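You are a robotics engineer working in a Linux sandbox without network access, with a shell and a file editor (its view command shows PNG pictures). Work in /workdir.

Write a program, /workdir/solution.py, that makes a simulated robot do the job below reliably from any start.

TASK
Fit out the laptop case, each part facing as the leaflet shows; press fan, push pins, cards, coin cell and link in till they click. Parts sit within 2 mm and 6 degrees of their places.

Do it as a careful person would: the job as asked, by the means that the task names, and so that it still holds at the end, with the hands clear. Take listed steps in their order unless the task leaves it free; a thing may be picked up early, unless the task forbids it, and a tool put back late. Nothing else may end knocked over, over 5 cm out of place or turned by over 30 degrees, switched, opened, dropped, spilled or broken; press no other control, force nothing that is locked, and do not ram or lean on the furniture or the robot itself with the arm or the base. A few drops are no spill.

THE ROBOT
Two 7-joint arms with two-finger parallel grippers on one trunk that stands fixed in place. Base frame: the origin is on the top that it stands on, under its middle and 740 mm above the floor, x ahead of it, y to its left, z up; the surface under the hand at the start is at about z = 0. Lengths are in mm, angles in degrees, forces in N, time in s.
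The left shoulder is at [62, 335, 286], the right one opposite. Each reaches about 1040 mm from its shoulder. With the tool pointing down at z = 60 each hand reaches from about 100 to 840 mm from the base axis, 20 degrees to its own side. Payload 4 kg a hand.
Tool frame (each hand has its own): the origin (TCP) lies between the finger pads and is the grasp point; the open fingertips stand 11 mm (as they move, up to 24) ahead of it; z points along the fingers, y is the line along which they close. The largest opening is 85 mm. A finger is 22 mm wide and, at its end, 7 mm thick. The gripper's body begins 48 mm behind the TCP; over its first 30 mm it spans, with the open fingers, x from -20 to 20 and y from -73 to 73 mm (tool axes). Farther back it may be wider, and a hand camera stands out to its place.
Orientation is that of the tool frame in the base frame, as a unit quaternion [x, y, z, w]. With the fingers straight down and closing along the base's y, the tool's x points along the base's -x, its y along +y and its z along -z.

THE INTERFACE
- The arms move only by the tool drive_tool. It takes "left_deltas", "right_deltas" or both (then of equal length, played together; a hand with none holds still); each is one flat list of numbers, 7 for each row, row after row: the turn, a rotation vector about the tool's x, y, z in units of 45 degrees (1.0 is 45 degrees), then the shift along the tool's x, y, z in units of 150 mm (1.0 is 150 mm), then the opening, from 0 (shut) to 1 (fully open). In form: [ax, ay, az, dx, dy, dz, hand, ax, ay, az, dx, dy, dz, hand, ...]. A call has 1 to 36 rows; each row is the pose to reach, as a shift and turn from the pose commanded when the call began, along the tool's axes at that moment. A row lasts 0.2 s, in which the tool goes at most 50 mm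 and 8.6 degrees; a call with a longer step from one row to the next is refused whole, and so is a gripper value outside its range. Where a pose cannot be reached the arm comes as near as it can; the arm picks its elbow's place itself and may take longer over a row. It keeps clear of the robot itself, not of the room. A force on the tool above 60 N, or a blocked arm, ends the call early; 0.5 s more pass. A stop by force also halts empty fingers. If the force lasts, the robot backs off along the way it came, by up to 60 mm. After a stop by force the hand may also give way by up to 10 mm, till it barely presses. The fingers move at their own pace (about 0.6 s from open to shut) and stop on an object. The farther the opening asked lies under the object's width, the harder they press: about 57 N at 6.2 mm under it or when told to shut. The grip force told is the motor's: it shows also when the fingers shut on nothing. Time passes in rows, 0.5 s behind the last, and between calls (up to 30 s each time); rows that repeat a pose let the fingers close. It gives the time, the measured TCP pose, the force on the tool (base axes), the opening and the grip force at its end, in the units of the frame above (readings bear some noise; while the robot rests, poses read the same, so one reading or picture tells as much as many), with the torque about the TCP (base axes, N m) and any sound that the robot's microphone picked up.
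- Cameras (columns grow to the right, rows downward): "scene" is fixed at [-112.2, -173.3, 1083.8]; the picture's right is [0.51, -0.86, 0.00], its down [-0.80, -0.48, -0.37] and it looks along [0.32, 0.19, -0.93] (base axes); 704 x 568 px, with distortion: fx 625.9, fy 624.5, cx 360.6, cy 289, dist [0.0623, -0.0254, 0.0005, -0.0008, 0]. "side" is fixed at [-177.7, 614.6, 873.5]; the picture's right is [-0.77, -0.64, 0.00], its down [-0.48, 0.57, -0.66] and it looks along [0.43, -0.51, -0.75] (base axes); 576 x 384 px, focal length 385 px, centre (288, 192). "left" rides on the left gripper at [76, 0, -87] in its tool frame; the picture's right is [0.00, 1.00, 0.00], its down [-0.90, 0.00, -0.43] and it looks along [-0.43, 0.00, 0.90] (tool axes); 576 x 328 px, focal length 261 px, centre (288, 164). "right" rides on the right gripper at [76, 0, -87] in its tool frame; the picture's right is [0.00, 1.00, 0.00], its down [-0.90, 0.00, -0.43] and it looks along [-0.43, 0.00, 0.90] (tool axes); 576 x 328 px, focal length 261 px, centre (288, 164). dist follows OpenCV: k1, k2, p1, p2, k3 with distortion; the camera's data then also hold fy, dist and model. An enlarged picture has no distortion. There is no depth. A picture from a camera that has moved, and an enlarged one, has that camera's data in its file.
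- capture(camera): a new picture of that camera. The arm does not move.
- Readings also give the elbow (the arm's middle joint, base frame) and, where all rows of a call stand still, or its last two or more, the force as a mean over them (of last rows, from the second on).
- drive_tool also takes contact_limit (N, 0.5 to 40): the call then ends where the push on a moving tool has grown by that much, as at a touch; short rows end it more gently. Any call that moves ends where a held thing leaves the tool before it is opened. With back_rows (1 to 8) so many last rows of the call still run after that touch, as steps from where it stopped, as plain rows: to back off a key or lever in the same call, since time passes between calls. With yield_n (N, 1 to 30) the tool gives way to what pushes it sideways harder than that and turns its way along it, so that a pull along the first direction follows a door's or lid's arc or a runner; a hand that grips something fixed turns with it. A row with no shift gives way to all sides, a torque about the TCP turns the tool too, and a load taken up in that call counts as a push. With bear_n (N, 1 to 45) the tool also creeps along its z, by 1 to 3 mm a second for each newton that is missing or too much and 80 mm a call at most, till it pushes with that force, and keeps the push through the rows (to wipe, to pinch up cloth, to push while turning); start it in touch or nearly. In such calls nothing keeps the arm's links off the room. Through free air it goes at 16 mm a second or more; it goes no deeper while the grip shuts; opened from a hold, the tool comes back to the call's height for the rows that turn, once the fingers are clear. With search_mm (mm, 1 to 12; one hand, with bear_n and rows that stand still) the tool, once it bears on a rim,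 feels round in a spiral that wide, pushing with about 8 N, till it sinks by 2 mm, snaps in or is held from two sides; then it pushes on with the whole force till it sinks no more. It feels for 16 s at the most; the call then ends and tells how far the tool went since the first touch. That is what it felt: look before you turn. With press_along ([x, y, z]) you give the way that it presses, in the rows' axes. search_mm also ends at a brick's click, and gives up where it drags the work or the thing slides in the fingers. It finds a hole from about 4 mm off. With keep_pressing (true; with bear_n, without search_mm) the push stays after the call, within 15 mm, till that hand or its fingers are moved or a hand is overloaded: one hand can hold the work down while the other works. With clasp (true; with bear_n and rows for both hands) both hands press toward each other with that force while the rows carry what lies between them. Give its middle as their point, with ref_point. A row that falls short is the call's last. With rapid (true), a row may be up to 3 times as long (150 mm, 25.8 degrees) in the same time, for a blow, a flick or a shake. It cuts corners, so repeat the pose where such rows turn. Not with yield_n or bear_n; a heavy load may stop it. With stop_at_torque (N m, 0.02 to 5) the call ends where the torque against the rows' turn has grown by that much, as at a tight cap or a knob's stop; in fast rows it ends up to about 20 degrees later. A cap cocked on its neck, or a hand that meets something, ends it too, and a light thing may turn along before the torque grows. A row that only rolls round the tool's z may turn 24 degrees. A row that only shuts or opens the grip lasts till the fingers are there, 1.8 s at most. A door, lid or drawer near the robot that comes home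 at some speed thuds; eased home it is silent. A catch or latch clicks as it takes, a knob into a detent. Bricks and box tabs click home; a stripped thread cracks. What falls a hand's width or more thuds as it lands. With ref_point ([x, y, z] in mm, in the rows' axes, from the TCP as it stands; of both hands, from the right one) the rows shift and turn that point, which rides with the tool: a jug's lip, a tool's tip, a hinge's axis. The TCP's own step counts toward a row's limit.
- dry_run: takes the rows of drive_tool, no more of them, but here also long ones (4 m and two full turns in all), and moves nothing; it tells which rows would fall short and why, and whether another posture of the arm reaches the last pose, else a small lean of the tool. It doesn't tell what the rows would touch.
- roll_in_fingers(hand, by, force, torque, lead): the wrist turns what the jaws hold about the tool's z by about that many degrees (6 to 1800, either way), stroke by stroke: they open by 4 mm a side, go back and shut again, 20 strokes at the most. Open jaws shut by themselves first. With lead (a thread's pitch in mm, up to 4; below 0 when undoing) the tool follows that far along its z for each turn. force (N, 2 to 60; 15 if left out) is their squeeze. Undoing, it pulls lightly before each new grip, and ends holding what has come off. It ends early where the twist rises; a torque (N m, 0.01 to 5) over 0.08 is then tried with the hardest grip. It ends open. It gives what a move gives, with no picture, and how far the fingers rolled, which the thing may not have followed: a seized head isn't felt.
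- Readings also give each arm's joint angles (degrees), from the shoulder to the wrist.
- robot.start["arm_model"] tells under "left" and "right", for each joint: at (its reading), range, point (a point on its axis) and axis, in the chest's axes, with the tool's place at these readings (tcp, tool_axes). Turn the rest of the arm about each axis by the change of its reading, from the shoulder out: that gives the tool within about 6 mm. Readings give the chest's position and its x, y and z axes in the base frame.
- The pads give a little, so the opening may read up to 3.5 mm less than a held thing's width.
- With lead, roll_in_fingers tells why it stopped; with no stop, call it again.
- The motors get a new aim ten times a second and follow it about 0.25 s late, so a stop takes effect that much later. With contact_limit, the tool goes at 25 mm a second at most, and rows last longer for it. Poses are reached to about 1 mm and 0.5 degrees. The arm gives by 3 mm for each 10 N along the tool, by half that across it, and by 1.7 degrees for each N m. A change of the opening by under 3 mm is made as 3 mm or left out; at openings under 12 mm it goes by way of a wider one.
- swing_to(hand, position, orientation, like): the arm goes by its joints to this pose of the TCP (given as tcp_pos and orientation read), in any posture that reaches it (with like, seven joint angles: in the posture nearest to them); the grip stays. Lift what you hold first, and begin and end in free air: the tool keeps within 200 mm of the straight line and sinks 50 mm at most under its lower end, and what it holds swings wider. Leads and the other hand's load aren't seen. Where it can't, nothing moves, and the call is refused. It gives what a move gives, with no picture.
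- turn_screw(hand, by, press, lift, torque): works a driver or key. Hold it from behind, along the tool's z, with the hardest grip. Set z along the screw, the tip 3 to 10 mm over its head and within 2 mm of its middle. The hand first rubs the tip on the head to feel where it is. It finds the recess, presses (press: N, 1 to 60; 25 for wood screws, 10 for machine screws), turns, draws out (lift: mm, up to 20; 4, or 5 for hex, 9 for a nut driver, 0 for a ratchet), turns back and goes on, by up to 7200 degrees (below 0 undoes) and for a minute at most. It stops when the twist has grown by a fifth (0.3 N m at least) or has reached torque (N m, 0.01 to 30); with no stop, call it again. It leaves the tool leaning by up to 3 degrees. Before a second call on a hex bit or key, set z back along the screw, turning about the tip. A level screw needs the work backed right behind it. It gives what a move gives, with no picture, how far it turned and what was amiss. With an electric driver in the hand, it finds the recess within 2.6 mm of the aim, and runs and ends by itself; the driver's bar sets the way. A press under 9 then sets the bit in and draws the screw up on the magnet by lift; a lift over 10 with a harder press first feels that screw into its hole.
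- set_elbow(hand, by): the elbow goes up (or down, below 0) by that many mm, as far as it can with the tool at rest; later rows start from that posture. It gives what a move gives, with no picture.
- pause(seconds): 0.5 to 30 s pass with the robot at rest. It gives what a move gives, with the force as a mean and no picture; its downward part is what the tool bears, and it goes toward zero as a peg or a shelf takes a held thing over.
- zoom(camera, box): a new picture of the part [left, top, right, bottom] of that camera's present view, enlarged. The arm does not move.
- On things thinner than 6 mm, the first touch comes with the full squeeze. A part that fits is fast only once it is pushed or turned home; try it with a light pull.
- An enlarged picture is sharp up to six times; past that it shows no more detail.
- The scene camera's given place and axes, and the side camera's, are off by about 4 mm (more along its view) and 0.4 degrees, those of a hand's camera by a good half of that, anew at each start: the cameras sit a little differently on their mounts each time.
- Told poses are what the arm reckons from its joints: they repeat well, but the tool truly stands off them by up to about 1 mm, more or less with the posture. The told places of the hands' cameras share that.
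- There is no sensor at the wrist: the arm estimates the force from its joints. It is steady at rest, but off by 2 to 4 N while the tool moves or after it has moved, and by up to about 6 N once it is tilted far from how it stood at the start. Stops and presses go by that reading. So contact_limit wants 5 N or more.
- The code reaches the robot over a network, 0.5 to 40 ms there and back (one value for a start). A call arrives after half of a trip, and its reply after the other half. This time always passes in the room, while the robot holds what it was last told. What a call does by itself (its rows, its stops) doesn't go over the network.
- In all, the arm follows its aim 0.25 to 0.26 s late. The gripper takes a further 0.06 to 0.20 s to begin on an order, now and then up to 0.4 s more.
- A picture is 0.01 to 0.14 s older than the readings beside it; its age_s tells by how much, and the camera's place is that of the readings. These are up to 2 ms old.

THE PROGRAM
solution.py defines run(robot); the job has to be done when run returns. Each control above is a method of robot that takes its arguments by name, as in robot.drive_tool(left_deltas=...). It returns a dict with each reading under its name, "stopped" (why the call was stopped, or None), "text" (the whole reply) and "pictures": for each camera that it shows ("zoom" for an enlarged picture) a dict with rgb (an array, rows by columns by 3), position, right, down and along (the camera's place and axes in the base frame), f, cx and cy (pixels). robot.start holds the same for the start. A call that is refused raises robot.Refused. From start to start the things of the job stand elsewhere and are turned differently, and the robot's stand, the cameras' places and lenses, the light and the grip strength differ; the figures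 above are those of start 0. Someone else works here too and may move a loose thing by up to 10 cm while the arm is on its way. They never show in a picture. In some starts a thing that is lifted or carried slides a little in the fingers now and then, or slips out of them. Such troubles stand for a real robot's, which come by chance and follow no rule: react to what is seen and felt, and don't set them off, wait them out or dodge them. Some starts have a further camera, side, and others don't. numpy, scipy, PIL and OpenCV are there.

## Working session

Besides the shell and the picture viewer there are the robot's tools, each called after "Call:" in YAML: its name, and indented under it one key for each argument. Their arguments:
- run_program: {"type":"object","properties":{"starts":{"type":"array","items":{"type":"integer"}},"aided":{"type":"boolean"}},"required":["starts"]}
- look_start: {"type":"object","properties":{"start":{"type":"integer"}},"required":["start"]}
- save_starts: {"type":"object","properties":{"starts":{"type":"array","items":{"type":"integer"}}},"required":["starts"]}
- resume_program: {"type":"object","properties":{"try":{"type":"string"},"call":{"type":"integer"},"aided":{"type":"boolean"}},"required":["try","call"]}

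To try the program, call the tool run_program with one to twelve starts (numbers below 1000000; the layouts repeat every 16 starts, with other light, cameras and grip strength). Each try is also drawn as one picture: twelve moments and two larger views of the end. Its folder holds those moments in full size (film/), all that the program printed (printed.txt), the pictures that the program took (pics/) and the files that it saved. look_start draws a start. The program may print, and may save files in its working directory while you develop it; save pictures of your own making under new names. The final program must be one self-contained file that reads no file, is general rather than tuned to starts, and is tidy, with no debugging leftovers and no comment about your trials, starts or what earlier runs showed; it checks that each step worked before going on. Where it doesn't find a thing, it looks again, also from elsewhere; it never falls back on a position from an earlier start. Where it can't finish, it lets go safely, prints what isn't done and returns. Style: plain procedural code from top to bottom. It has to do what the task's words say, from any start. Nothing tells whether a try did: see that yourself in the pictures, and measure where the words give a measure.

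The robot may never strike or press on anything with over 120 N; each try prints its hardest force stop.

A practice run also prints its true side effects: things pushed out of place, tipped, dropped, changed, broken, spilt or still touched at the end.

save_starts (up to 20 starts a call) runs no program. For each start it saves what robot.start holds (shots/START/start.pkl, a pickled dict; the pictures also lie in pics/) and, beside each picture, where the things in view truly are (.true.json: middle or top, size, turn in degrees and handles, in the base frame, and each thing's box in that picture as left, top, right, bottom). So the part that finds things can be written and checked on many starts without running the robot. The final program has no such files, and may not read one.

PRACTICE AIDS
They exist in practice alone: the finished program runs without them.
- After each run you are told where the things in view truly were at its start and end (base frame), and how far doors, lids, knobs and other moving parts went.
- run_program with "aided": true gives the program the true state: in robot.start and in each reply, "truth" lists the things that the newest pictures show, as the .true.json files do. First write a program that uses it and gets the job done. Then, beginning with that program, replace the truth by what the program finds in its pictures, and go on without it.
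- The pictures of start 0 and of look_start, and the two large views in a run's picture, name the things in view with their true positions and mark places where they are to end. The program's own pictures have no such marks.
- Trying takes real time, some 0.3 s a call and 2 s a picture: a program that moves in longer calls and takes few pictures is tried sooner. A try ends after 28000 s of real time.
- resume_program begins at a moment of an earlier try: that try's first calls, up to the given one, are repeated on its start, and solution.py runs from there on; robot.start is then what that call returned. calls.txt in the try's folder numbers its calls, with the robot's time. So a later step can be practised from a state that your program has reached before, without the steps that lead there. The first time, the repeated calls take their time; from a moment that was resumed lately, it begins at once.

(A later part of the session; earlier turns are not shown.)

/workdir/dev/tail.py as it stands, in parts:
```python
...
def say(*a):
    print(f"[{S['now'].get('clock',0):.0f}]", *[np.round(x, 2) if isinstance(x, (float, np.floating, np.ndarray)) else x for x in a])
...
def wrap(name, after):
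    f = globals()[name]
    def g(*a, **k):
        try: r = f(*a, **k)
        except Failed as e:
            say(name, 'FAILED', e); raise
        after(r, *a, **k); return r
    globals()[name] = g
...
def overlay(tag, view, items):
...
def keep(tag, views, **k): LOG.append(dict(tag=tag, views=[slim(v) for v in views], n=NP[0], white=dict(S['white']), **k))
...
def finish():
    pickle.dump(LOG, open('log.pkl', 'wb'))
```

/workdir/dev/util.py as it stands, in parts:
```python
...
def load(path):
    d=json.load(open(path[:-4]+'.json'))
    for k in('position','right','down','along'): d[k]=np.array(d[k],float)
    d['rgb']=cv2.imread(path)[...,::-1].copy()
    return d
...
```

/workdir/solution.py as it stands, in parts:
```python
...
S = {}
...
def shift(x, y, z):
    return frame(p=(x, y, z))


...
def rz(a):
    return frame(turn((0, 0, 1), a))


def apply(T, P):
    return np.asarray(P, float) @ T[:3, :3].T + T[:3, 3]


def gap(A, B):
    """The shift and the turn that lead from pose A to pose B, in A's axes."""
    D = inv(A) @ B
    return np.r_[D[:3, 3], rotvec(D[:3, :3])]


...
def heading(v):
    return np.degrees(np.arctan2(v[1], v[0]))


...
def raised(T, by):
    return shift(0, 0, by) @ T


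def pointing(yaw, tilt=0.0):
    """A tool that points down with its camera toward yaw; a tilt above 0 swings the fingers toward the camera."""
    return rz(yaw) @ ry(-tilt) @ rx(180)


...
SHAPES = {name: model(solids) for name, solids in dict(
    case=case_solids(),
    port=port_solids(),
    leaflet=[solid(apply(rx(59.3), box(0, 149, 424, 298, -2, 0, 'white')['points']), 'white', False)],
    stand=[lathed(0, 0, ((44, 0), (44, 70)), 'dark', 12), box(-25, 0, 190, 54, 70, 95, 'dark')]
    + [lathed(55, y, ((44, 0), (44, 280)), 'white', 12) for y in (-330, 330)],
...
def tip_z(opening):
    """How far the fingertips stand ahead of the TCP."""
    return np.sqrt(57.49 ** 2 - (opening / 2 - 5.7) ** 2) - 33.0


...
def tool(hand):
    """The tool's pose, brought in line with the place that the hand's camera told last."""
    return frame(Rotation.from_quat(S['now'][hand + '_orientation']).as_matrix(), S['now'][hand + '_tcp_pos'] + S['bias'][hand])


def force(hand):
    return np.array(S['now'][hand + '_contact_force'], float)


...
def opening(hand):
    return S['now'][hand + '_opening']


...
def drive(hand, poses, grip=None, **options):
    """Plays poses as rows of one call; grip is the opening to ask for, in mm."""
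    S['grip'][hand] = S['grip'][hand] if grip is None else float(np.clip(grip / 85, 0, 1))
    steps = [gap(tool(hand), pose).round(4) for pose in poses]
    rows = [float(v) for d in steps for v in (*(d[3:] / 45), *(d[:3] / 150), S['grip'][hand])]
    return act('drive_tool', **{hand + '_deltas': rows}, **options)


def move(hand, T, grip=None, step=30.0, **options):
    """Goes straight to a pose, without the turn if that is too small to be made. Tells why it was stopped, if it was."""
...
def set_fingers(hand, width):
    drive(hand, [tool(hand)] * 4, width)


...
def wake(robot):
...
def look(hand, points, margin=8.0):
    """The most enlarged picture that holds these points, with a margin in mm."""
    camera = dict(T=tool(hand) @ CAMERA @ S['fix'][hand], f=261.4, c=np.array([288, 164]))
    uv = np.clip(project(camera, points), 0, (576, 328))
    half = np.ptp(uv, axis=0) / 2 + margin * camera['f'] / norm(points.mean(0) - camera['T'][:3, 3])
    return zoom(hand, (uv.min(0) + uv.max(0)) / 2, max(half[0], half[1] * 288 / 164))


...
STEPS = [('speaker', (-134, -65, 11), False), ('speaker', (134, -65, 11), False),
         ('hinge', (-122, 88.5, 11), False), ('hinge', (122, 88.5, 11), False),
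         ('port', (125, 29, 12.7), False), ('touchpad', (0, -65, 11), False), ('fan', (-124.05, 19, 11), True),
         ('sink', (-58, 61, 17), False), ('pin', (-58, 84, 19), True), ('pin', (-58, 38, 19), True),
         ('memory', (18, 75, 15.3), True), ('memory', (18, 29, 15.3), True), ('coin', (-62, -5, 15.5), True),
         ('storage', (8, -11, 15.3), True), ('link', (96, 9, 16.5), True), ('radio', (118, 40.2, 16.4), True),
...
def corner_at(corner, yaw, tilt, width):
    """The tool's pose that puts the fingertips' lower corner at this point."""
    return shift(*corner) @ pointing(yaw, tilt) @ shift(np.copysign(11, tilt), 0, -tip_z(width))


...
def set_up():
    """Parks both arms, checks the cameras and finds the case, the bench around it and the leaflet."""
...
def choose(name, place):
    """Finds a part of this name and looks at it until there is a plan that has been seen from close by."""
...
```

```bash
cd /workdir; cat src/h_job.py dev/tail.py dev/r1.py dev/mk.sh dev/pl.sh dev/sh.py dev/lib.py dev/v5.py
```

```text
# ---------------------------------------------------------------- handling the parts

HOVER = 12.0
PROUD = 1.3


def choose(name, place):
    """Finds a part of this name and looks at it until there is a plan that has been seen from close by."""
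    for _ in range(10):
        things = sorted((thing for thing in S['things'] if thing['name'] == name), key=lambda thing: -thing['score'])
        things = things[:1] if things and things[0]['score'] >= 1 else things[:missing(name)]
        if not things:
            survey(40)
            seek(name, S['views'], S['bench'], True)
            continue
        plans = [(plan, thing) for thing in things for plan in [direct_plan(name, thing['T'], place)] if plan]
        plan, thing = min(plans, key=lambda pair: pair[0]['cost']) if plans else (staging_plan(name, things[0]['T'], place), things[0])
        if plan is None:
            forget(thing)
            continue
        pose = thing['T'] @ plan['grip']
        if thing['seen_from'] and thing['seen_from'][0] == plan['hand']:
            d = gap(thing['seen_from'][1], pose)
            if norm(d[:3]) < 25 and norm(d[3:]) < 25:
                return thing, plan
        examine(thing, plan['hand'], pose, plan['width'])
    raise Failed(f'no {name} was found within reach')


def lower(hand, T):
    """Goes down to a pose unless something is touched first. Tells by how much it fell short."""
    before = force(hand)[2]
    for _ in range(3):
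        if not move(hand, T, step=2.5, contact_limit=7) or force(hand)[2] - before > 3 or tool(hand)[2, 3] < T[2, 3] + 0.5:
            break
    return tool(hand)[2, 3] - T[2, 3]


def pick(thing, plan):
    """Takes a part up and notes how it is held."""
    hand, width, pose = plan['hand'], plan['width'], thing['T'] @ plan['grip']
    thing['seen_from'] = None
    if move(hand, raised(pose, 16), width + 8):
        raise Failed('stopped above the part')
    move(hand, raised(pose, 10))
    if lower(hand, pose) > 1.5:
        raise Failed('the fingers met something')
    G = inv(thing['T']) @ tool(hand)
    G[:3, 3] -= G[:3, 1] * ((G[:3, 3] - plan['grip'][:3, 3]) @ G[:3, 1])
    G[:3, :3] = plan['grip'][:3, :3]
    set_fingers(hand, width - 2.5)
    if not holding(hand) or abs(opening(hand) - width) > 1.5:
        message = f'the grip did not take: {opening(hand)} {S["now"][hand + "_gripper_force"]}'
        set_fingers(hand, width + 8)
        raise Failed(message)
    forget(thing)
    S['load'] = dict(name=thing['name'], hand=hand, grip=G, width=width, origin=thing['T'])
    if move(hand, raised(tool(hand), 20), step=8) or not holding(hand):
        raise Failed('the part was not lifted')


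def in_hand(name, G, view):
    """The tool's pose in the held part's frame, as the picture shows it."""
    across = np.abs(G[:3, 1]) > 0.7
    spread = (*np.where(across, 0.3, (1.0, 1.0, 0.5)), *np.where(across, 2.5, 0.7))
    view, best = dict(view, blockers=view['blockers'][:1]), (0.0, None)
    for n, (x, a) in enumerate((x, a) for a in (0, 9, -9) for x in (0, 3, -3, 6, -6, 10, -10)):
        start = view['tool'] @ shift(x, 0, 20) @ ry(a) @ shift(0, 0, -20) @ inv(G)
        T, shares = fit(SHAPES[name], start, [view], spread, 1.5)
        best = max(best, (shares[0] - 0.1 * (n > 0), T), key=lambda result: result[0])
        if best[0] > 0.72:
            break
    if best[0] < 0.35:
        raise Failed('the part does not show in the hand')
    return inv(best[1]) @ view['tool']


def case_in(views):
    """Where the case stands as these pictures have it."""
    fits = [fit(SHAPES['case'], S['case'] @ shift(*start), views, (2, 2, 0.8, 0.1, 0.1, 0.3), 1.8, S['case'])
            for start in ((0, 0, 0), (1.5, 0, 0), (-1.5, 0, 0), (0, 1.5, 0), (0, -1.5, 0))]
    return max(fits, key=lambda result: result[1].sum())[0]


def let_go(spread):
    hand, width = S['load']['hand'], S['load']['width']
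    S['load'] = None
    set_fingers(hand, width + spread)
    move(hand, raised(tool(hand), 16), step=5)


def line_up(seat):
    """Brings the held part over its seat by the picture. Gives the tool's pose at the seat."""
    name, hand = S['load']['name'], S['load']['hand']
    shape = SHAPES[name]
    for _ in range(4):
        if not holding(hand):
            raise Failed('the part slipped out')
        view = look(hand, np.r_[apply(tool(hand) @ inv(S['load']['grip']), shape['points']), apply(S['case'] @ seat, shape['points'])], 28)
        G = S['load']['grip'] = in_hand(name, S['load']['grip'], view)
        view['blockers'].append((shape, view['tool'] @ inv(G)))
        goal = case_in([view]) @ seat @ G
        d = gap(tool(hand), raised(goal, HOVER))
        if norm(d[:3]) < 3 and norm(d[3:]) < 1.5:
            break
        move(hand, raised(goal, HOVER))
    move(hand, raised(goal, HOVER - 3))
    return frame((tool(hand) @ inv(G))[:3, :3], (goal @ inv(G))[:3, 3]) @ G


def set_in(k, seat):
    """Carries the held part to its seat, lines it up and lets it in."""
    load, pressed = S['load'], STEPS[k][2]
    hand = load['hand']
    travel(hand, raised(S['case'] @ seat @ load['grip'], HOVER), load_of(load['name'], load['grip']))
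    for attempt in range(3):
        goal = line_up(seat)
        rise = max(headroom(seat @ load['grip'], load['width'], LET_GO, in_case()), PROUD * pressed)
        if rise > 6:
            raise Failed('the part has slid too far in the fingers')
        if lower(hand, raised(goal, rise + 0.2)) < 1.8 + 0.5 * attempt:
            return let_go(LET_GO)
        move(hand, raised(goal, HOVER))
    raise Failed('the part did not go into its seat')


def lay_down(rest):
    name, hand, G, width = (S['load'][key] for key in ('name', 'hand', 'grip', 'width'))
    T = rest @ G
    T = raised(T, max(0.3 - apply(T, finger_points(width, LET_GO))[:, 2].min(), 0.3))
    travel(hand, raised(T, 20), load_of(name, G))
    lower(hand, T)
    let_go(8)
    S['things'].append(dict(name=name, T=rest, score=1, view=dict(T=tool(hand) @ CAMERA), seen_from=None))


def home(k):
    name, place, _ = STEPS[k]
    return shift(*place) @ ry(-90 * (name == 'pin'))


def press_pose(k):
    """A hand, and a pose in the case's frame with its shut fingertips on the part's top."""
    name, place, _ = STEPS[k]
    top, found = apply(home(k), SHAPES[name]['points'])[:, 2].max(), []
    for hand in SIDE:
        for yaw in range(0, 360, 90):
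            local = shift(*place[:2], top) @ pointing(yaw) @ shift(0, 0, -tip_z(0))
            T = S['case'] @ local
            if workable(hand, T, 0) and headroom(local, 0, 0, in_case()) < 0.5:
                found.append((stretch(hand, T) + S['idle'][hand] + norm(gap(tool(hand), T)[3:]) / 300, hand, local))
    if not found:
        raise Failed('no hand reaches the part to press it')
    return min(found, key=lambda way: way[0])[1:]


def check(k, hand, pose):
    """Looks at a seat. Gives the case's pose and how far the part is off: sideways, upward and in its lean."""
    name, seat = STEPS[k][0], S['case'] @ home(k)
    shape = SHAPES[name]
    views = two_views(hand, pose, apply(seat, shape['points']), 30)
    for view in views:
        view['blockers'].append((shape, seat))
    case, spread = case_in(views), looseness(name, (2, 2, 2), 5)
    fits = [fit(shape, raised(case @ home(k), z), views, spread, 1.5) for z in (0.6, 3)]
    T, shares = max(fits, key=lambda result: result[1].sum())
    if likeness(name, T, views, shares) < 0.45:
        return case, T, (np.inf, np.inf, np.inf)
    off = inv(case) @ T @ inv(home(k))
    moves = apply(off, apply(home(k), shape['points'])) - apply(home(k), shape['points'])
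    sideways = norm(moves.mean(0)[:2]) if name in ('pin', 'coin') else norm(moves[:, :2], axis=1).max()
    return case, T, (sideways, moves[:, 2].mean(), lean(off))


def press(hand, T, most):
    """Pushes on a part with shut fingers, harder step by step and easing off what pushes sideways, until it clicks."""
    move(hand, raised(T, 12), 0)
    set_fingers(hand, 0)
    unloaded = force(hand)
    lower(hand, T)
    touched, pushed = tool(hand)[:3, 3], np.zeros(3)
    for _ in range(12):
        load, slide = force(hand) - unloaded, tool(hand)[:3, 3] - touched
        if S['clicked'] or norm(load) > most - 2 or norm(slide[:2]) > 2 or slide[2] < -5:
            break
        step = np.r_[0.1 * load[:2], -0.3 * np.clip(most - norm(load), 4, 8)]
        pushed += step
        if drive(hand, [shift(*step * part) @ tool(hand) for part in (0.5, 1, 1, 1)])['stopped']:
            pushed = np.zeros(3)
            break
    drive(hand, [shift(*-pushed * part) @ tool(hand) for part in (0.3, 0.6, 1)])
    move(hand, raised(T, 14), step=5)


def settle(k):
    """Makes sure that a part is home, pressing it if it is to click. A part that is not counts as loose again."""
    name, _, pressed = STEPS[k]
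    hand, local = press_pose(k)
    for attempt in range(4):
        case, T, (sideways, high, slant) = check(k, hand, S['case'] @ local)
        if sideways < 1.5 and high < 2 and slant < 4 and (S['clicked'] or not pressed or attempt > 1):
            return
        if sideways > 1.8 or high > 4 or slant > 10 or attempt == 3:
            break
        press(hand, case @ local, 54 if pressed else 8)
    S['things'].append(dict(name=name, T=tidied(name, T), score=1, view=dict(T=tool(hand) @ CAMERA), seen_from=None))
    raise Failed('the part is not home')


def recover():
    """After a step went wrong: puts back what is held, or looks for what was lost, and lifts the hands."""
    load = S['load']
    if load and holding(load['hand']):
        lay_down(load['origin'])
    elif load:
        S['load'], lost = None, tool(load['hand']) @ inv(load['grip'])
        move(load['hand'], raised(tool(load['hand']), 20))
        seek_around(load['name'], lost[:3, 3])
    for hand in SIDE:
        if tool(hand)[2, 3] < 60:
            move(hand, raised(tool(hand), 25), step=8)


def fit_part(k):
    """Does one of the leaflet's steps, by way of the mat if no one grip serves from where the part lies."""
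    name, place, _ = STEPS[k]
    for _ in range(3):
        thing, plan = choose(name, place)
        pick(thing, plan)
        if 'seat' in plan:
            S['clicked'] = False
            set_in(k, plan['seat'])
            settle(k)
            S['placed'][k] = home(k)
            return
        lay_down(plan['rest'])
    raise Failed('no grip serves')


import pickle, traceback, time
np.set_printoptions(precision=2, suppress=True, linewidth=200)
LOG = []
def say(*a):
    print(f"[{S['now'].get('clock',0):.0f}]", *[np.round(x, 2) if isinstance(x, (float, np.floating, np.ndarray)) else x for x in a])
def pose6(T): return np.r_[T[:3, 3], rotvec(T[:3, :3])]
def wrap(name, after):
    f = globals()[name]
    def g(*a, **k):
        try: r = f(*a, **k)
        except Failed as e:
            say(name, 'FAILED', e); raise
        after(r, *a, **k); return r
    globals()[name] = g
NP = [0]
def overlay(tag, view, items):
    im = np.clip(view['rgb'], 0, 255).astype(np.uint8).copy()
    for shape, T in items:
        p, a = seen_points(shape, T, view, 2500)
        if len(p) == 0: continue
        P = apply(T, p); n, off, w = find_edges(view, P, a @ T[:3, :3].T, 1.5)
        for (u, v), f, ww in zip(project(view, P), off, w):
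            im[int(round(v)), int(round(u))] = (0, 255, 0) if abs(f) < 1.2 and ww > .25 else (255, 0, 255)
    NP[0] += 1; cv2.putText(im, f'{NP[0]} {tag}', (4, 16), 0, .5, (255, 255, 0), 1)
    cv2.imwrite(f'o{NP[0]:03d}_{tag}.png', im[..., ::-1])
def slim(v): return dict({k: x for k, x in v.items() if k not in ('rgb', 'blockers')}, rgb=np.float16(v['rgb']),
                         blockers=[(next((n for n in SHAPES if SHAPES[n] is s), 'fingers'), T) for s, T in v['blockers']], opening=opening(v['hand']))
def keep(tag, views, **k): LOG.append(dict(tag=tag, views=[slim(v) for v in views], n=NP[0], white=dict(S['white']), **k))
def _locate(r, name, T, seen, views):
    for v in views: overlay('loc_' + name, v, [(SHAPES[name], r[1])])
    say('locate', NP[0], name, r[0], r[1][:3,3].round(1), 'yaw', round(heading(r[1][:,0])), 'lean', round(lean(r[1]),1), 'moved', round(norm((T-r[1])[:2,3])))
    keep('locate', views, name=name, T=T, r=r, seen=seen['T'])
wrap('locate', _locate)
def _inhand(r, name, G, view):
    T = view['tool'] @ inv(r); view=dict(view,blockers=view['blockers'][:1])
    overlay('hand_' + name, view, [(SHAPES[name], T)]); say('inhand', NP[0], name, gap(view['tool'] @ inv(G), T), fit(SHAPES[name], T, [view], [1e-3] * 6, .3)[1])
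    keep('inhand', [view], name=name, G=G, r=r)
wrap('in_hand', _inhand)
def _case(r, views):
    say('case', gap(S['case'], r), fit(SHAPES['case'], r, views, [1e-3] * 6, .3)[1]); overlay('case', views[-1], [(SHAPES['case'], r), views[-1]['blockers'][-1]])
    keep('case', views, r=r, case=S['case'])
wrap('case_in', _case)
wrap('lower', lambda r, hand, T: say('lower short', r, 'lat', (tool(hand) - T)[:2, 3], 'F', S['now'][hand + '_contact_force'], bool(S['now']['stopped'])))
wrap('choose', lambda r, name, place: say('PLAN', name, r[1]['hand'], 'tilt', 180 - lean(r[0]['T'] @ r[1]['grip']), 'cost', r[1]['cost'], 'stage' if 'rest' in r[1] else ''))
wrap('pick', lambda r, thing, plan: say('picked', opening(plan['hand']), S['now'][plan['hand'] + '_gripper_force']))
LAST=[None]
wrap('two_views', lambda r,*a: LAST.__setitem__(0,r))
def _check(r,k,*a):
    for v in LAST[0]: overlay('chk', v, [(SHAPES[STEPS[k][0]], r[1])])
    say('CHECK', NP[0], np.array(r[2]), gap(r[0]@home(k),r[1]), fit(SHAPES[STEPS[k][0]], r[1], LAST[0], [1e-3] * 6, .3)[1]); keep('check',LAST[0],k=k,r=r)
wrap('check',_check)
wrap('survey', lambda r,*a: keep('survey',S['views'],case=S['case'],leaflet=S['leaflet'],bench=S['bench']))
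wrap('overview', lambda r,*a: S['things'] and (overlay('over',r,[]),keep('over',[r],case=S['case'],leaflet=S['leaflet'],bench=S['bench'],placed=dict(S['placed']))))
PR=[None]
def _drive(r,hand,poses,grip=None,**o):
    if PR[0] is not None and force(hand)[2]>5: PR[0].append(f"{force(hand).round().astype(int)}@{(tool(hand)[:3,3]-PR[1][:3,3]).round(1)}"+('SNAP' if 'snap' in r['text'] else ''))
wrap('drive',_drive)
_press=press
def press(hand,T,most):
    PR[:]=[[],T]; _press(hand,T,most); say('press',hand,S['clicked'],*PR[0]); PR[0]=None
_swing=swing
def swing(hand,T,q):
    try: _swing(hand,T,q)
    except Refusal: say('refused',hand,joints(hand),'->',q.round(),tool(hand)[:3,3].round(),T[:3,3].round(),'other',joints(OTHER[hand])); raise

wrap('calibrate', lambda r, hand: say('fix', hand, pose6(S['fix'][hand])))
wrap('seek', lambda r, name, *a: say('seek', name, *[f"{t['score']:.2f}({t['T'][0,3]:.0f},{t['T'][1,3]:.0f},{t['T'][2,3]:.0f})" for t in S['things'] if t['name'] == name]))
def _act(r, name, **a):
    extra = [l for l in r['text'].split('\n') if not l.startswith(('clock', 'left', 'right', 'chest', 'stops so')) and l.strip()]
    if name != 'zoom' and (extra and not a.get('contact_limit') or 'heard' in r['text']):
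        h = 'left' if 'left_deltas' in a else 'right'
        say(name, a.get('bear_n', ''), tool(h)[:3, 3], r[h + '_contact_force'], ' | '.join(extra)[:300])
wrap('act', _act)
def finish():
    pickle.dump(LOG, open('log.pkl', 'wb'))
def run(robot):
    wake(robot)
    try:
        set_up(); say('case', pose6(S['case']), 'leaflet', gap(S['case'], S['leaflet']))
        for k in ONLY:
            say('======', k, STEPS[k][0])
            for attempt in range(TRIES):
                try:
                    if attempt: recover()
                    fit_part(k); break
                except Failed as e: say('step failed:', e)
            else: recover()
    except Exception: traceback.print_exc(file=__import__('sys').stdout)
    finish()
    print('\n'*1500)
cd /workdir; (cat src/*.py dev/tail.py dev/r1.py; echo "ONLY=$1; TRIES=${2:-3}") > solution.py; python3 -c "import solution"
#!/bin/bash
sed 's/stops so far: [0-9]*, the hardest at [0-9]* N//; s/  */ /g; s/\[ /[/g' /workdir/runs/$1/printed.txt | grep -v "^\[[0-9]*\] \(swing_to\|drive_tool\) \[.*\] *$" | grep -v "^$" | grep -v "^\[[0-9]*\] case \[" | cut -c1-${2:-190}
import sys,glob,cv2; sys.path.insert(0,'/workdir/dev')
from util import sheet
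ims=[cv2.imread(glob.glob(f'/workdir/runs/{sys.argv[1]}/o{int(n):03d}_*.png')[0]) for n in sys.argv[2].split(',')]
cv2.imwrite('/tmp/a.png',sheet(ims,int(sys.argv[3]) if len(sys.argv)>3 else 2))
import glob, json, pickle, time, sys
sys.path.insert(0,'/workdir/dev')
exec(''.join(open(f).read() for f in sorted(glob.glob('/workdir/src/*.py'))))
from util import show, sheet
np.set_printoptions(precision=2,suppress=True,linewidth=170)
class Fake:
    class Refused(Exception): pass
    def __init__(s,k): s.start=pickle.load(open(f'/workdir/shots/{k}/start.pkl','rb')) if isinstance(k,int) else k
def truth(k):
    out={}
    for f in glob.glob(f'/workdir/shots/{k}/pics/*.true.json'):
        for t in json.load(open(f))['things']: out[(t['name'],tuple(t['centre']))]=t
    return list(out.values())
def draw(view,items,scale=1,gain=1.0):
    im=cv2.resize(np.clip(view['rgb']*gain,0,255).astype(np.uint8),None,fx=scale,fy=scale,interpolation=cv2.INTER_CUBIC)
    for shape,T in items:
        p,a=seen_points(shape,T,view,2500)
        if len(p)==0: continue
        P=apply(T,p); n,off,w=find_edges(view,P,a@T[:3,:3].T,1.5)
        for (u,v),f,ww in zip((project(view,P)+.5)*scale-.5,off,w):
            im[int(round(v)),int(round(u))]=(0,255,0) if abs(f)<1 and ww>.25 else (255,0,255)
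    return im
exec(open('/workdir/dev/cases.py').read())
def fake_act(name,**a):
    now=dict(S['now'],stopped=None,text='')
    def put(h,T,q):
        now[h+'_tcp_pos']=T[:3,3].tolist(); now[h+'_orientation']=Rotation.from_matrix(T[:3,:3]).as_quat().tolist(); now[h+'_joint angles']=list(q)
    if name=='swing_to':
        put(a['hand'],frame(Rotation.from_quat(a['orientation']).as_matrix(),a['position']),a['like']); now['clock']+=1
    if name=='drive_tool':
        h='left' if 'left_deltas' in a else 'right'; r=np.array(a[h+'_deltas'][-7:]); T=tool(h)@nudge(np.r_[r[3:6]*150,r[:3]*45]); q=posture(h,T)
        put(h,T,joints(h) if q is None else q); now[h+'_opening']=r[6]*85
    if name=='zoom': now['pictures']={'zoom':dict(rgb=np.zeros((328,576,3)),right=[1,0,0],down=[0,1,0],along=[0,0,1],position=[0,0,0],f=1,cx=0,cy=0)}
    S['now']=now; return now
def logged(run):
    log,start=pickle.load(open(f'/workdir/runs/{run}/log.pkl','rb')); wake(Fake(start)); return log
def view_of(l):
    S['now']=l['now']; return make_view(l['hand'],l['pic'])
NAMES={'blue touchpad board':'touchpad','long battery pack':'battery','laptop speaker':'speaker','lid hinge':'hinge','copper heat sink':'sink','green port board':'port','cooling fan':'fan','push pin':'pin','green memory module':'memory','red storage card':'storage','coin cell':'coin','radio card':'radio','orange link connector':'link'}
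def true_pose(t):
    n=NAMES[t['name']]; P=SHAPES[n]['points']; mid=(P.min(0)+P.max(0))/2
    R=rz(t['yaw'])
    if n=='pin': R=R@ry(t['tilt']-90)
    T=shift(*t['centre'])@R@shift(*-mid)
    if n not in('pin','sink'): T[2,3]=13
    return n,T
def layout(k):
    out=[]
    for kk in range(k%16,48,16):
        for t in (truth(kk) if os.path.isdir(f'/workdir/shots/{kk}') else []):
            if t['name'] not in NAMES: continue
            n,T=true_pose(t)
            if not any(m==n and norm(T[:2,3]-U[:2,3])<5 for m,U in out): out.append((n,T))
    return out
import os
def records(run,tag=None):
    out=[]
    for r in pickle.load(open(f'/workdir/runs/{run}/log.pkl','rb')):
        if tag and r['tag'] not in tag: continue
        for v in r['views']:
            v['rgb']=np.float32(v['rgb'])
            v['blockers']=[(SHAPES[n] if n!='fingers' else model(finger_solids(v.get('width',v['opening']))),T) for n,T in v['blockers']]
        out.append(r)
    return out
exec(open('/workdir/dev/lib.py').read())
def free_spots(radius):
    x,y=np.meshgrid(np.arange(*S['bench'][:,0],24),np.arange(*S['bench'][:,1],24)); P=np.stack([x,y,0*x],-1).reshape(-1,3); c=S['case'][:3,3]; d=np.abs(P-c)
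    ok=~((d[:,0]<120+radius)&(d[:,1]<174+radius))&~((d[:,0]<220+radius)&(d[:,1]<520+radius)&(d[:,1]>220-radius))&~((P[:,0]>c[0]+175-radius)&(d[:,1]<240+radius))
    ok&=(P[:,:2]>S['bench'][0]+radius).all(1)&(P[:,:2]<S['bench'][1]-radius).all(1)
    for b in ((0,0),(55,330),(55,-330)): ok&=norm(P[:,:2]-b,axis=1)>60+radius
    P=P[ok]; return P[np.argsort(norm(P-c,axis=1))]
for k in map(int,sys.argv[1].split(',')):
    wake(Fake(k)); cx,cy=CASES[k][:2]; S['case']=shift(cx,cy,0)@rz(-90); set_bench([(cx-390,cy-650),(cx+410,cy+650)]); S['leaflet']=S['case']@shift(0,175,0)
    S['things']=[dict(name=n,T=tidied(n,T)) for n,T in layout(k)]; out=[]; t0=time.time()
    for i,(n,place,_) in enumerate(STEPS):
        c=[t for t in S['things'] if t['name']==n]
        if not c: continue
        O=[(direct_plan(n,t['T'],place) or staging_plan(n,t['T'],place),t) for t in c]; O.sort(key=lambda o:o[0]['cost'] if o[0] else 99); o,t=O[0]
        if o:
            tl=180-lean(t['T']@o['grip'])
            if tl>20 or 'rest' in o or n=='pin' or len(sys.argv)>2: out.append(f"{n[:3]}:{o['hand'][0]}{tl:.0f}"+(f"/{headroom(o['seat']@o['grip'],o['width'],LET_GO,in_case()):.1f}" if 'seat' in o and (len(sys.argv)>2 or n=='pin') else '')+(f">({o['rest'][0,3]:.0f},{o['rest'][1,3]:.0f})" if 'rest' in o else ''))
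        else: out.append(f"{n.upper()}({t['T'][0,3]:.0f},{t['T'][1,3]:.0f})")
        S['things']=[u for u in S['things'] if u is not t]; S['placed'][i]=shift(*place)@(ry(-90) if n=='pin' else np.eye(4))
    print(k,*out,f'{time.time()-t0:.0f}s')
```

```bash
cd /workdir; ls runs; ls runs/014 | head -8; ls runs/014 | wc -l; bash dev/pl.sh 014 170 | sed -n '/====== 8/,$p' | head -90
```

```text
002_start0
003_start0
005_start0
006_start0
006_start1
006_start5
007_start0
008_start0
008_start5
009_start4
009_start5
010_start0
010_start10
010_start2
010_start3
010_start4
010_start5
011_start3
012_start3
013_start13
014_start13
0ls: cannot access 'runs/014': No such file or directory
ls: cannot access 'runs/014': No such file or directory
sed: can't read /workdir/runs/014/printed.txt: No such file or directory
```

View /workdir/start0/pics/000_scene.png

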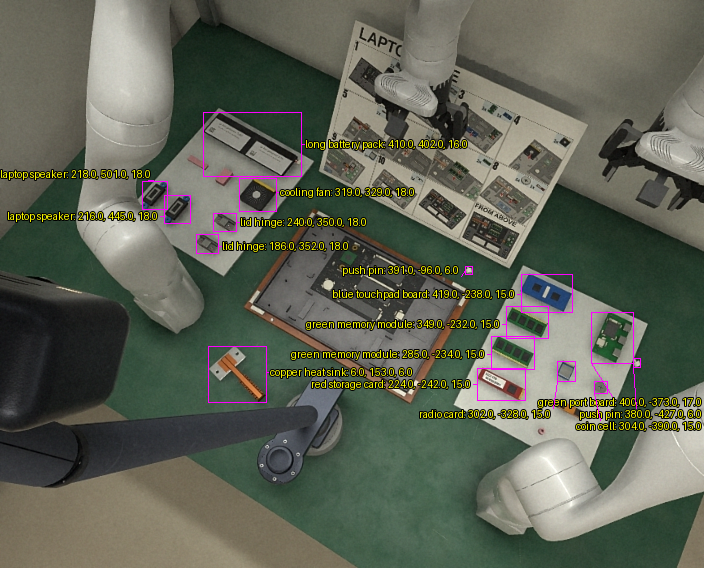

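```bash
cd /workdir; bash dev/pl.sh 014_start13 230 | sed -n '/====== 8/,$p' | head -120
```

```text
[336] ====== 8 pin
[353] locate 23 pin 0.89 [441.3 -713.1 5.9] yaw 175 lean 0.4 moved 2
[353] PLAN pin right tilt 8.0 cost 2.49 
[358] lower short -0.54 lat [0.47 0.38] F [2.1, -0.1, 2.1] False
[360] picked 10.8 21.7
[377] inhand 24 pin [-1.19 -0.06 -0.08 0. 0.4 0.06] [0.89]
[379] lower short 1.64 lat [0.13 -0.03] F [3.1, 0.2, 3.8] False
[391] CHECK 28 [0.64 0.39 7.58] [0.4 0.13 0.83 0.01 7.23 -2.29] [0.99 0.92]
[397] lower short 1.36 lat [0.36 -0.03] F [1.4, 1.3, 6.6] False
[398] drive_tool [369.14 -142.02 51.45] [0.9, 0.3, 10.7] heard: snap
[401] press right True [1 1 7]@[0.4 -0. 1.4] [1 0 11]@[0.5 -0.2 0.3]SNAP
[405] CHECK 31 [1.3 -1.27 6.82] [-1.26 1.02 1.07 -0.02 3.31 -5.96] [0.49 0.79]
[411] lower short -0.28 lat [-0.22 -0.32] F [0.3, 0.7, 2.6] False
[413] press right True
[418] CHECK 34 [0.57 -0.67 8.12] [-0.66 0.02 0.79 0. 8.07 -0.94] [0.98 0.94]
[423] lower short 0.31 lat [0.23 0.02] F [3.4, 1.4, 2.6] False
[425] press right True
[430] CHECK 37 [0.52 -0.51 7.83] [-0.5 -0.13 0.71 0.02 7.78 -0.88] [0.97 0.88]
[430] step failed: the part is not home
[447] locate 39 pin 0.93 [368.7 -141.7 19.3] yaw -54 lean 88.1 moved 1
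[447] PLAN pin left tilt 2.3 cost 0.04 
[452] lower short 0.08 lat [0.01 0.04] F [0.3, -0.4, 1.0] False
[455] picked 10.8 24.7
[460] inhand 40 pin [-2.93 0.31 0.99 -0.02 -7.79 0.06] [0.73]
[462] inhand 42 pin [-0.63 0.04 0.08 -0.02 0.06 -0.04] [0.68]
[465] lower short 1.4 lat [0.28 0.53] F [1.8, 3.6, -1.1] False
[475] CHECK 46 [0.28 -0.25 1.92] [-0.25 -0.28 0.17 0. 1.28 1.43] [1. 0.9]
[480] lower short 0.39 lat [-0.24 -0.13] F [1.2, -1.4, 0.1] False
[493] press left False [0 -1 7]@[0.1 -0.7 -0.5] [0 0 10]@[0.2 -1. -0.6] [-1 1 14]@[0.3 -1.2 -0.7] [-1 2 18]@[0.4 -1.5 -0.8] [-2 2 21]@[0.4 -1.6 -0.9] [-1 3 24]@[0.1 -2. -1. ] [-1 3 28]@[0.1 -2.1 -1. ]
[497] CHECK 49 [0.34 -0. 4.28] [0. 0.37 0.26 -0.04 1.83 -3.87] [0.91 0.8 ]
[503] lower short 0.4 lat [0.92 -0.83] F [0.1, -0.5, 2.4] False
[521] press left False [0 -1 6]@[0.8 -0.8 0.3] [-1 0 9]@[0.9 -0.9 0.2] [-2 2 13]@[0.9 -1. 0.1] [-3 3 18]@[0.9 -1.3 0. ] [-3 3 20]@[0.8 -1.3 -0.2] [-3 4 24]@[0.8 -1.5 -0.3] [-4 4 28]@[0.8 -1.6 -0.4] [-4 4 32]@[0.7 -1.6 -0.4] [-3 5 
[526] CHECK 52 [0.09 0.28 0.61] [0.28 -0.01 0.11 -0. 0.6 -0.08] [1. 0.82]
[526] ====== 9 pin
[539] locate 54 pin 0.91 [121.7 -581.5 5.5] yaw 94 lean 0.6 moved 2
[539] PLAN pin right tilt 15.0 cost 12.57 stage
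[544] lower short 0.57 lat [-0.08 -0.23] F [2.2, 2.0, 2.1] False
[547] picked 10.8 23.2
[555] swing_to [229.24 -216.46 64.22] [3.4, 0.7, 0.0] stopped (right hand): the held thing left the tool; the commanded pose is now the measured one
[555] step failed: stopped on the way
[562] seek pin 0.50(11,-323,21) 0.46(387,235,22) 0.44(637,-807,20) 0.78(253,-219,20)
[583] locate 57 pin 0.29 [257.1 -219. 19.2] yaw 1 lean 71.4 moved 4
[598] seek pin 0.50(11,-323,21) 0.46(387,235,22) 0.44(637,-807,20) 0.88(254,-218,20)
[617] locate 60 pin 0.33 [255.5 -218.8 20.2] yaw -1 lean 70.8 moved 2
[633] seek pin 0.50(11,-323,21) 0.46(387,235,22) 0.44(637,-807,20) 0.94(253,-219,20)
[652] locate 63 pin 0.33 [255.1 -218.9 20.3] yaw 1 lean 68.8 moved 2
[668] seek pin 0.50(11,-323,21) 0.46(387,235,22) 0.44(637,-807,20) 1.00(253,-219,20)
[689] locate 66 pin 0.25 [268.8 -213.9 11.9] yaw -100 lean 0.8 moved 17
[706] seek pin 0.50(11,-323,21) 0.46(387,235,22) 0.44(637,-807,20) 0.94(254,-219,20)
[727] locate 69 pin 0.3 [255.7 -219.1 20.1] yaw 2 lean 73.0 moved 2
[744] seek pin 0.50(11,-323,21) 0.46(387,235,22) 0.44(637,-807,20) 0.74(253,-219,20)
[763] locate 72 pin 0.32 [255.9 -219. 20.3] yaw 2 lean 74.5 moved 3
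[778] seek pin 0.50(11,-323,21) 0.46(387,235,22) 0.44(637,-807,20) 0.71(254,-219,20)
[798] locate 75 pin 0.31 [256. -219. 20.4] yaw 0 lean 73.8 moved 3
[815] seek pin 0.50(11,-323,21) 0.46(387,235,22) 0.44(637,-807,20) 1.00(253,-219,20)
[836] locate 78 pin 0.32 [255.8 -218.9 20.3] yaw 2 lean 73.1 moved 3
[853] seek pin 0.50(11,-323,21) 0.46(387,235,22) 0.44(637,-807,20) 0.79(254,-219,20)
[872] locate 81 pin 0.33 [255.7 -218.7 20.3] yaw 0 lean 73.4 moved 2
[890] seek pin 0.50(11,-323,21) 0.46(387,235,22) 0.44(637,-807,20) 0.94(253,-219,20)
[911] locate 84 pin 0.32 [255.3 -218.9 20.2] yaw 0 lean 69.4 moved 2
[928] seek pin 0.50(11,-323,21) 0.46(387,235,22) 0.44(637,-807,20) 0.86(253,-219,20)
[928] choose FAILED no pin was found within reach
[928] step failed: no pin was found within reach
[928] ====== 12 coin
[939] locate 87 coin 0.88 [321.2 -616.4 13.8] yaw -91 lean 1.7 moved 1
[939] PLAN coin right tilt 0.0 cost 0.29 
[943] lower short -0.12 lat [0.4 -0.39] F [0.0, -0.3, 3.5] False
[946] pick FAILED the grip did not take: 17.6 0.1
[946] step failed: the grip did not take: 17.6 0.1
[952] locate 89 coin 0.9 [321.3 -614. 14. ] yaw -88 lean 1.3 moved 2
[952] PLAN coin right tilt 0.0 cost 0.29 
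[956] lower short 0.11 lat [0.26 0.08] F [2.7, 0.6, 1.6] False
[957] drive_tool [321.81 -614.38 40.09] [3.7, 2.0, 2.2] stopped in row 3 (right hand): the held thing left the tool; the commanded pose is now the measured one
[959] pick FAILED the grip did not take: 17.9 0.0
[959] step failed: the grip did not take: 17.9 0.0
[960] ====== 15 radio
[965] locate 91 radio 0.81 [321.3 -554.6 13.1] yaw -90 lean 0.7 moved 1
[965] PLAN radio right tilt 8.0 cost 1.84 
[969] lower short -0.1 lat [0.36 -0.05] F [3.4, 2.3, 1.2] False
[972] pick FAILED the grip did not take: 21.2 18.0
[972] step failed: the grip did not take: 21.2 18.0
[978] locate 93 radio 0.84 [321.3 -554.4 13.5] yaw -90 lean 0.8 moved 0
[978] PLAN radio right tilt 8.0 cost 1.84 
[982] lower short 0.19 lat [0.16 -0.77] F [1.4, 0.0, 1.9] False
[985] pick FAILED the grip did not take: 16.4 0.2
[985] step failed: the grip did not take: 16.4 0.2
```

```bash
cd /workdir; ls runs/014_start13 | grep -v "^o[0-9]"; ls runs/014_start13/film; ls /workdir /workdir/shots/0; cat shots/0/pics/000_scene.true.json | head -c 1500
```

```text
calls.txt
film
film.png
log.pkl
pics
printed.txt
solution.py
00_0s.png
01_29s.png
02_79s.png
03_104s.png
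04_183s.png
05_231s.png
06_325s.png
07_404s.png
08_560s.png
09_693s.png
10_906s.png
11_987s.png
/workdir:
dev
pics
runs
shots
solution.py
src
start0

/workdir/shots/0:
pics
start.pkl
{"time_s": 0.0, "things": [{"name": "blue touchpad board", "centre": [419.0, -238.0, 15.0], "size": [84.0, 40.0, 3.0], "yaw": -88.0, "tilt": 0, "foot_top_z": [13.0, 16.0], "box": [521, 274, 572, 312]}, {"name": "long battery pack", "centre": [410.0, 402.0, 16.0], "size": [208.0, 54.0, 6.0], "yaw": -92.0, "tilt": 0, "foot_top_z": [13.0, 19.0], "box": [203, 112, 301, 176]}, {"name": "laptop speaker", "centre": [218.0, 501.0, 18.0], "size": [22.0, 68.0, 9.0], "yaw": -92.0, "tilt": 0, "foot_top_z": [13.0, 22.0], "box": [142, 181, 167, 209]}, {"name": "lid hinge", "centre": [240.0, 350.0, 18.0], "size": [40.0, 19.0, 9.0], "yaw": -92.0, "tilt": 0, "foot_top_z": [13.0, 22.0], "box": [213, 213, 236, 231]}, {"name": "laptop speaker", "centre": [216.0, 445.0, 18.0], "size": [22.0, 68.0, 9.0], "yaw": -92.0, "tilt": 0, "foot_top_z": [13.0, 22.0], "box": [164, 195, 190, 223]}, {"name": "lid hinge", "centre": [186.0, 352.0, 18.0], "size": [40.0, 19.0, 9.0], "yaw": -92.0, "tilt": 0, "foot_top_z": [13.0, 22.0], "box": [196, 234, 218, 253]}, {"name": "copper heat sink", "centre": [6.0, 153.0, 6.0], "size": [108.0, 60.0, 12.0], "yaw": 76.0, "tilt": 6, "foot_top_z": [-6.0, 18.0], "box": [208, 346, 266, 402]}, {"name": "green port board", "centre": [400.0, -373.0, 17.0], "size": [44.0, 84.0, 7.0], "yaw": -88.0, "tilt": 0, "foot_top_z": [13.0, 20.0], "box": [591, 312, 633, 363]}, {"name": "cooling fan", "centre": [319.0, 329.0, 18.0], "size": [52.0, 52.0, 9.0], "yaw": -92.0, "tilt": 0, "foot_top_
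```

```bash
cd /workdir; python3 dev/sh.py 014_start13 26,27,32,33,50,51 2
```

```text
(no output)
```

View /tmp/a.png

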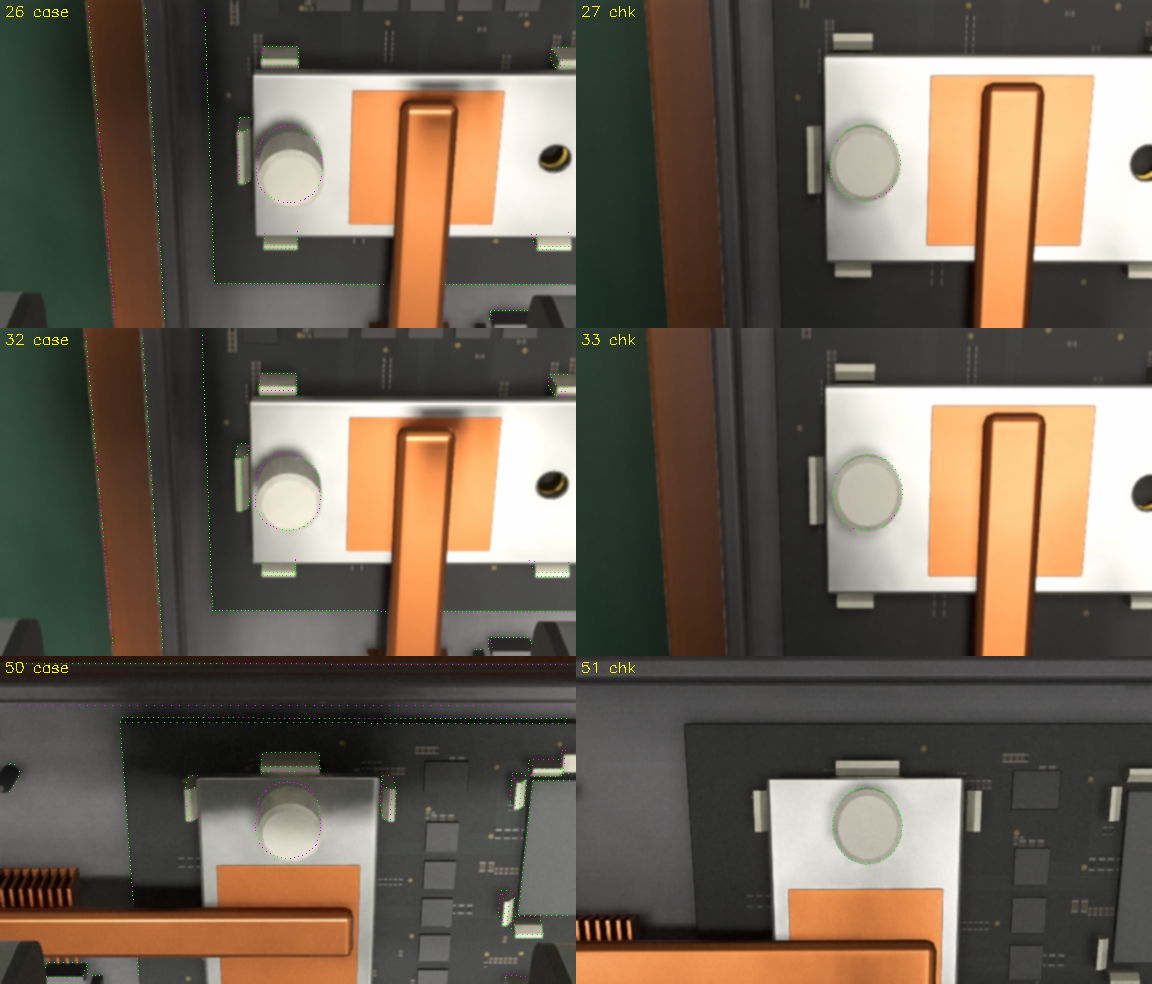

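```bash
cd /workdir; head -5 runs/014_start13/calls.txt | cut -c1-150; tail -2 runs/014_start13/calls.txt | cut -c1-150; grep -c . runs/014_start13/calls.txt; tail -c 600 runs/014_start13/printed.txt | grep -v '^$'
cat >> dev/tail.py <<'EOF'

TNAMES={'blue touchpad board':'touchpad','long battery pack':'battery','laptop speaker':'speaker','lid hinge':'hinge','copper heat sink':'sink','green port board':'port','cooling fan':'fan','push pin':'pin','green memory module':'memory','red storage card':'storage','coin cell':'coin','radio card':'radio','orange link connector':'link'}
def true_of(name, p):
    tr = S['now'].get('truth') or []
    tr = tr.get('things', []) if isinstance(tr, dict) else tr
    c = [t for t in tr if TNAMES.get(t['name']) == name and 'centre' in t]
    if not c: return ''
    t = min(c, key=lambda t: norm(np.array(t['centre']) - p))
    return 'TRUE(%d,%d,%d yaw %d tilt %d z%s)' % (*t['centre'], t['yaw'], t['tilt'], [int(v) for v in t['foot_top_z']])
CALLS = [0]
wrap('act', lambda r, name, **a: CALLS.__setitem__(0, CALLS[0] + 1))
def pack(x):
    if isinstance(x, dict):
        for n in SHAPES:
            if x is SHAPES[n]: return '@' + n
        return {k: (np.uint8(np.clip(v + .5, 0, 255)) if k == 'rgb' else pack(v)) for k, v in x.items()}
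    if isinstance(x, (list, tuple)): return type(x)(pack(v) for v in x)
    return x
def unpack(x):
    if isinstance(x, str) and x.startswith('@'): return SHAPES[x[1:]]
    if isinstance(x, dict): return {k: (np.float32(v) if k == 'rgb' else unpack(v)) for k, v in x.items()}
    if isinstance(x, (list, tuple)): return type(x)(unpack(v) for v in x)
    return x
def dump(tag):
    now = {k: v for k, v in S['now'].items() if k != 'pictures'}
    pickle.dump((CALLS[0], pack({k: v for k, v in dict(S, now=now).items() if k != 'robot'})), open(f'state_{tag}.pkl', 'wb'))
    say('STATE', tag, 'call', CALLS[0])
def restore(robot, path):
    CALLS[0], state = pickle.load(open(path, 'rb'))
    S.clear(); S.update(unpack(state), robot=robot); S['now'] = {**S['now'], **robot.start}
EOF
python3 - <<'EOF'
import re
s=open('/workdir/dev/tail.py').read()
s=s.replace("'moved', round(norm((T-r[1])[:2,3])))","'moved', round(norm((T-r[1])[:2,3])), true_of(name, r[1][:3,3]))")
s=s.replace("LAST[0], [1e-3] * 6, .3)[1]); keep('check'","LAST[0], [1e-3] * 6, .3)[1], true_of(STEPS[k][0], r[1][:3,3])); keep('check'")
open('/workdir/dev/tail.py','w').write(s)
EOF
cat > dev/e6.py <<'EOF'
def state(hand, T, tag):
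    say(tag, 'open', opening(hand), 'grip', S['now'][hand + '_gripper_force'], 'dz', (tool(hand) - T)[2, 3], 'F', force(hand), S['now']['stopped'] or '')
def probe(name, axis, width, place, top, overlaps, T=None, hand=None, tilt=0, under=2.5):
    for ov in overlaps:
        pose = T @ shift(place[0], place[1], top - ov) @ rz(axis) @ corner_at((-np.copysign(11 - abs(tilt) / 2, tilt), 0, 0), 0, tilt, width)
        move(hand, raised(pose, 8), width + 8); move(hand, pose, step=3)
        z0 = (tool(hand) - pose)[2, 3]
        drive(hand, [tool(hand)] * 5, width - under); state(hand, pose, f'{name} ov {ov} z0 {z0:.2f}')
        set_fingers(hand, width + 8)
def touch(name, T, hand, axis, xy, top):
    pose = T @ shift(*xy, top) @ rz(axis) @ pointing(0) @ shift(0, 0, -tip_z(0))
    move(hand, raised(pose, 12)); set_fingers(hand, 0); move(hand, raised(pose, 5))
    f0 = force(hand)[2]; out = []
    for k in range(9):
        drive(hand, [raised(tool(hand), -1.0)] * 2); out.append(f'{(tool(hand) - pose)[2, 3]:.2f}:{force(hand)[2] - f0:.0f}')
        if force(hand)[2] - f0 > 8: break
    say('touch', name, *out); drive(hand, [raised(tool(hand), z) for z in (4, 8, 14, 14)])
def run(robot):
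    wake(robot)
    try:
        set_up(); dump('setup')
        for name, k, axis, width, place, top, xy, ztop in (('storage', 13, 0, 22, (0, 0), 1.6, (-13, 0), 4.1), ('radio', 15, 90, 22.1, (0, 0), 1.6, (0, -3), 4.1), ('coin', 12, 0, 19.8, (0, 0), 3.2, (0, 0), 3.2)):
            thing, plan = choose(name, STEPS[k][1]); hand = plan['hand']; T = thing['T']
            if norm(gap(tool(hand), T @ rz(axis) @ pointing(0))[3:]) > 100: axis += 180
            if name == 'coin': axis = heading((inv(T) @ tool(hand))[:, 0])
            touch(name, T, hand, axis, xy, ztop)
            probe(name, axis, width, place, top, (3.5, 2.5, 2.0, 1.6, 1.2, 0.8, 0.4), T, hand)
            probe(name + ' hard', axis, width, place, top, (3.5, 2.5, 1.6, 1.0), T, hand, under=6.5)
            if name == 'radio': probe('can', axis, 19, (0, -2.85), 4.1, (2.2, 1.8, 1.2), T, hand)
            move(hand, raised(tool(hand), 30)); v = look(hand, apply(T, SHAPES[name]['points']), 20); overlay('after', v, [(SHAPES[name], T)]); say(true_of(name, T[:3, 3]))
        dump('end')
    except Exception: traceback.print_exc(file=__import__('sys').stdout)
    finish()
EOF
cat > dev/mk.sh <<'EOF'
cd /workdir; (cat src/*.py dev/tail.py dev/${3:-r1}.py; echo "ONLY=$1; TRIES=${2:-3}") > solution.py; python3 -c "import solution"
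EOF
bash dev/mk.sh "[]" 1 e6
```

```text
1 1.2 s drive_tool
2 2.9 s drive_tool
3 10.7 s swing_to
4 17.8 s swing_to
5 22.2 s swing_to
524 985.0 s drive_tool
525 986.5 s drive_tool
525
```

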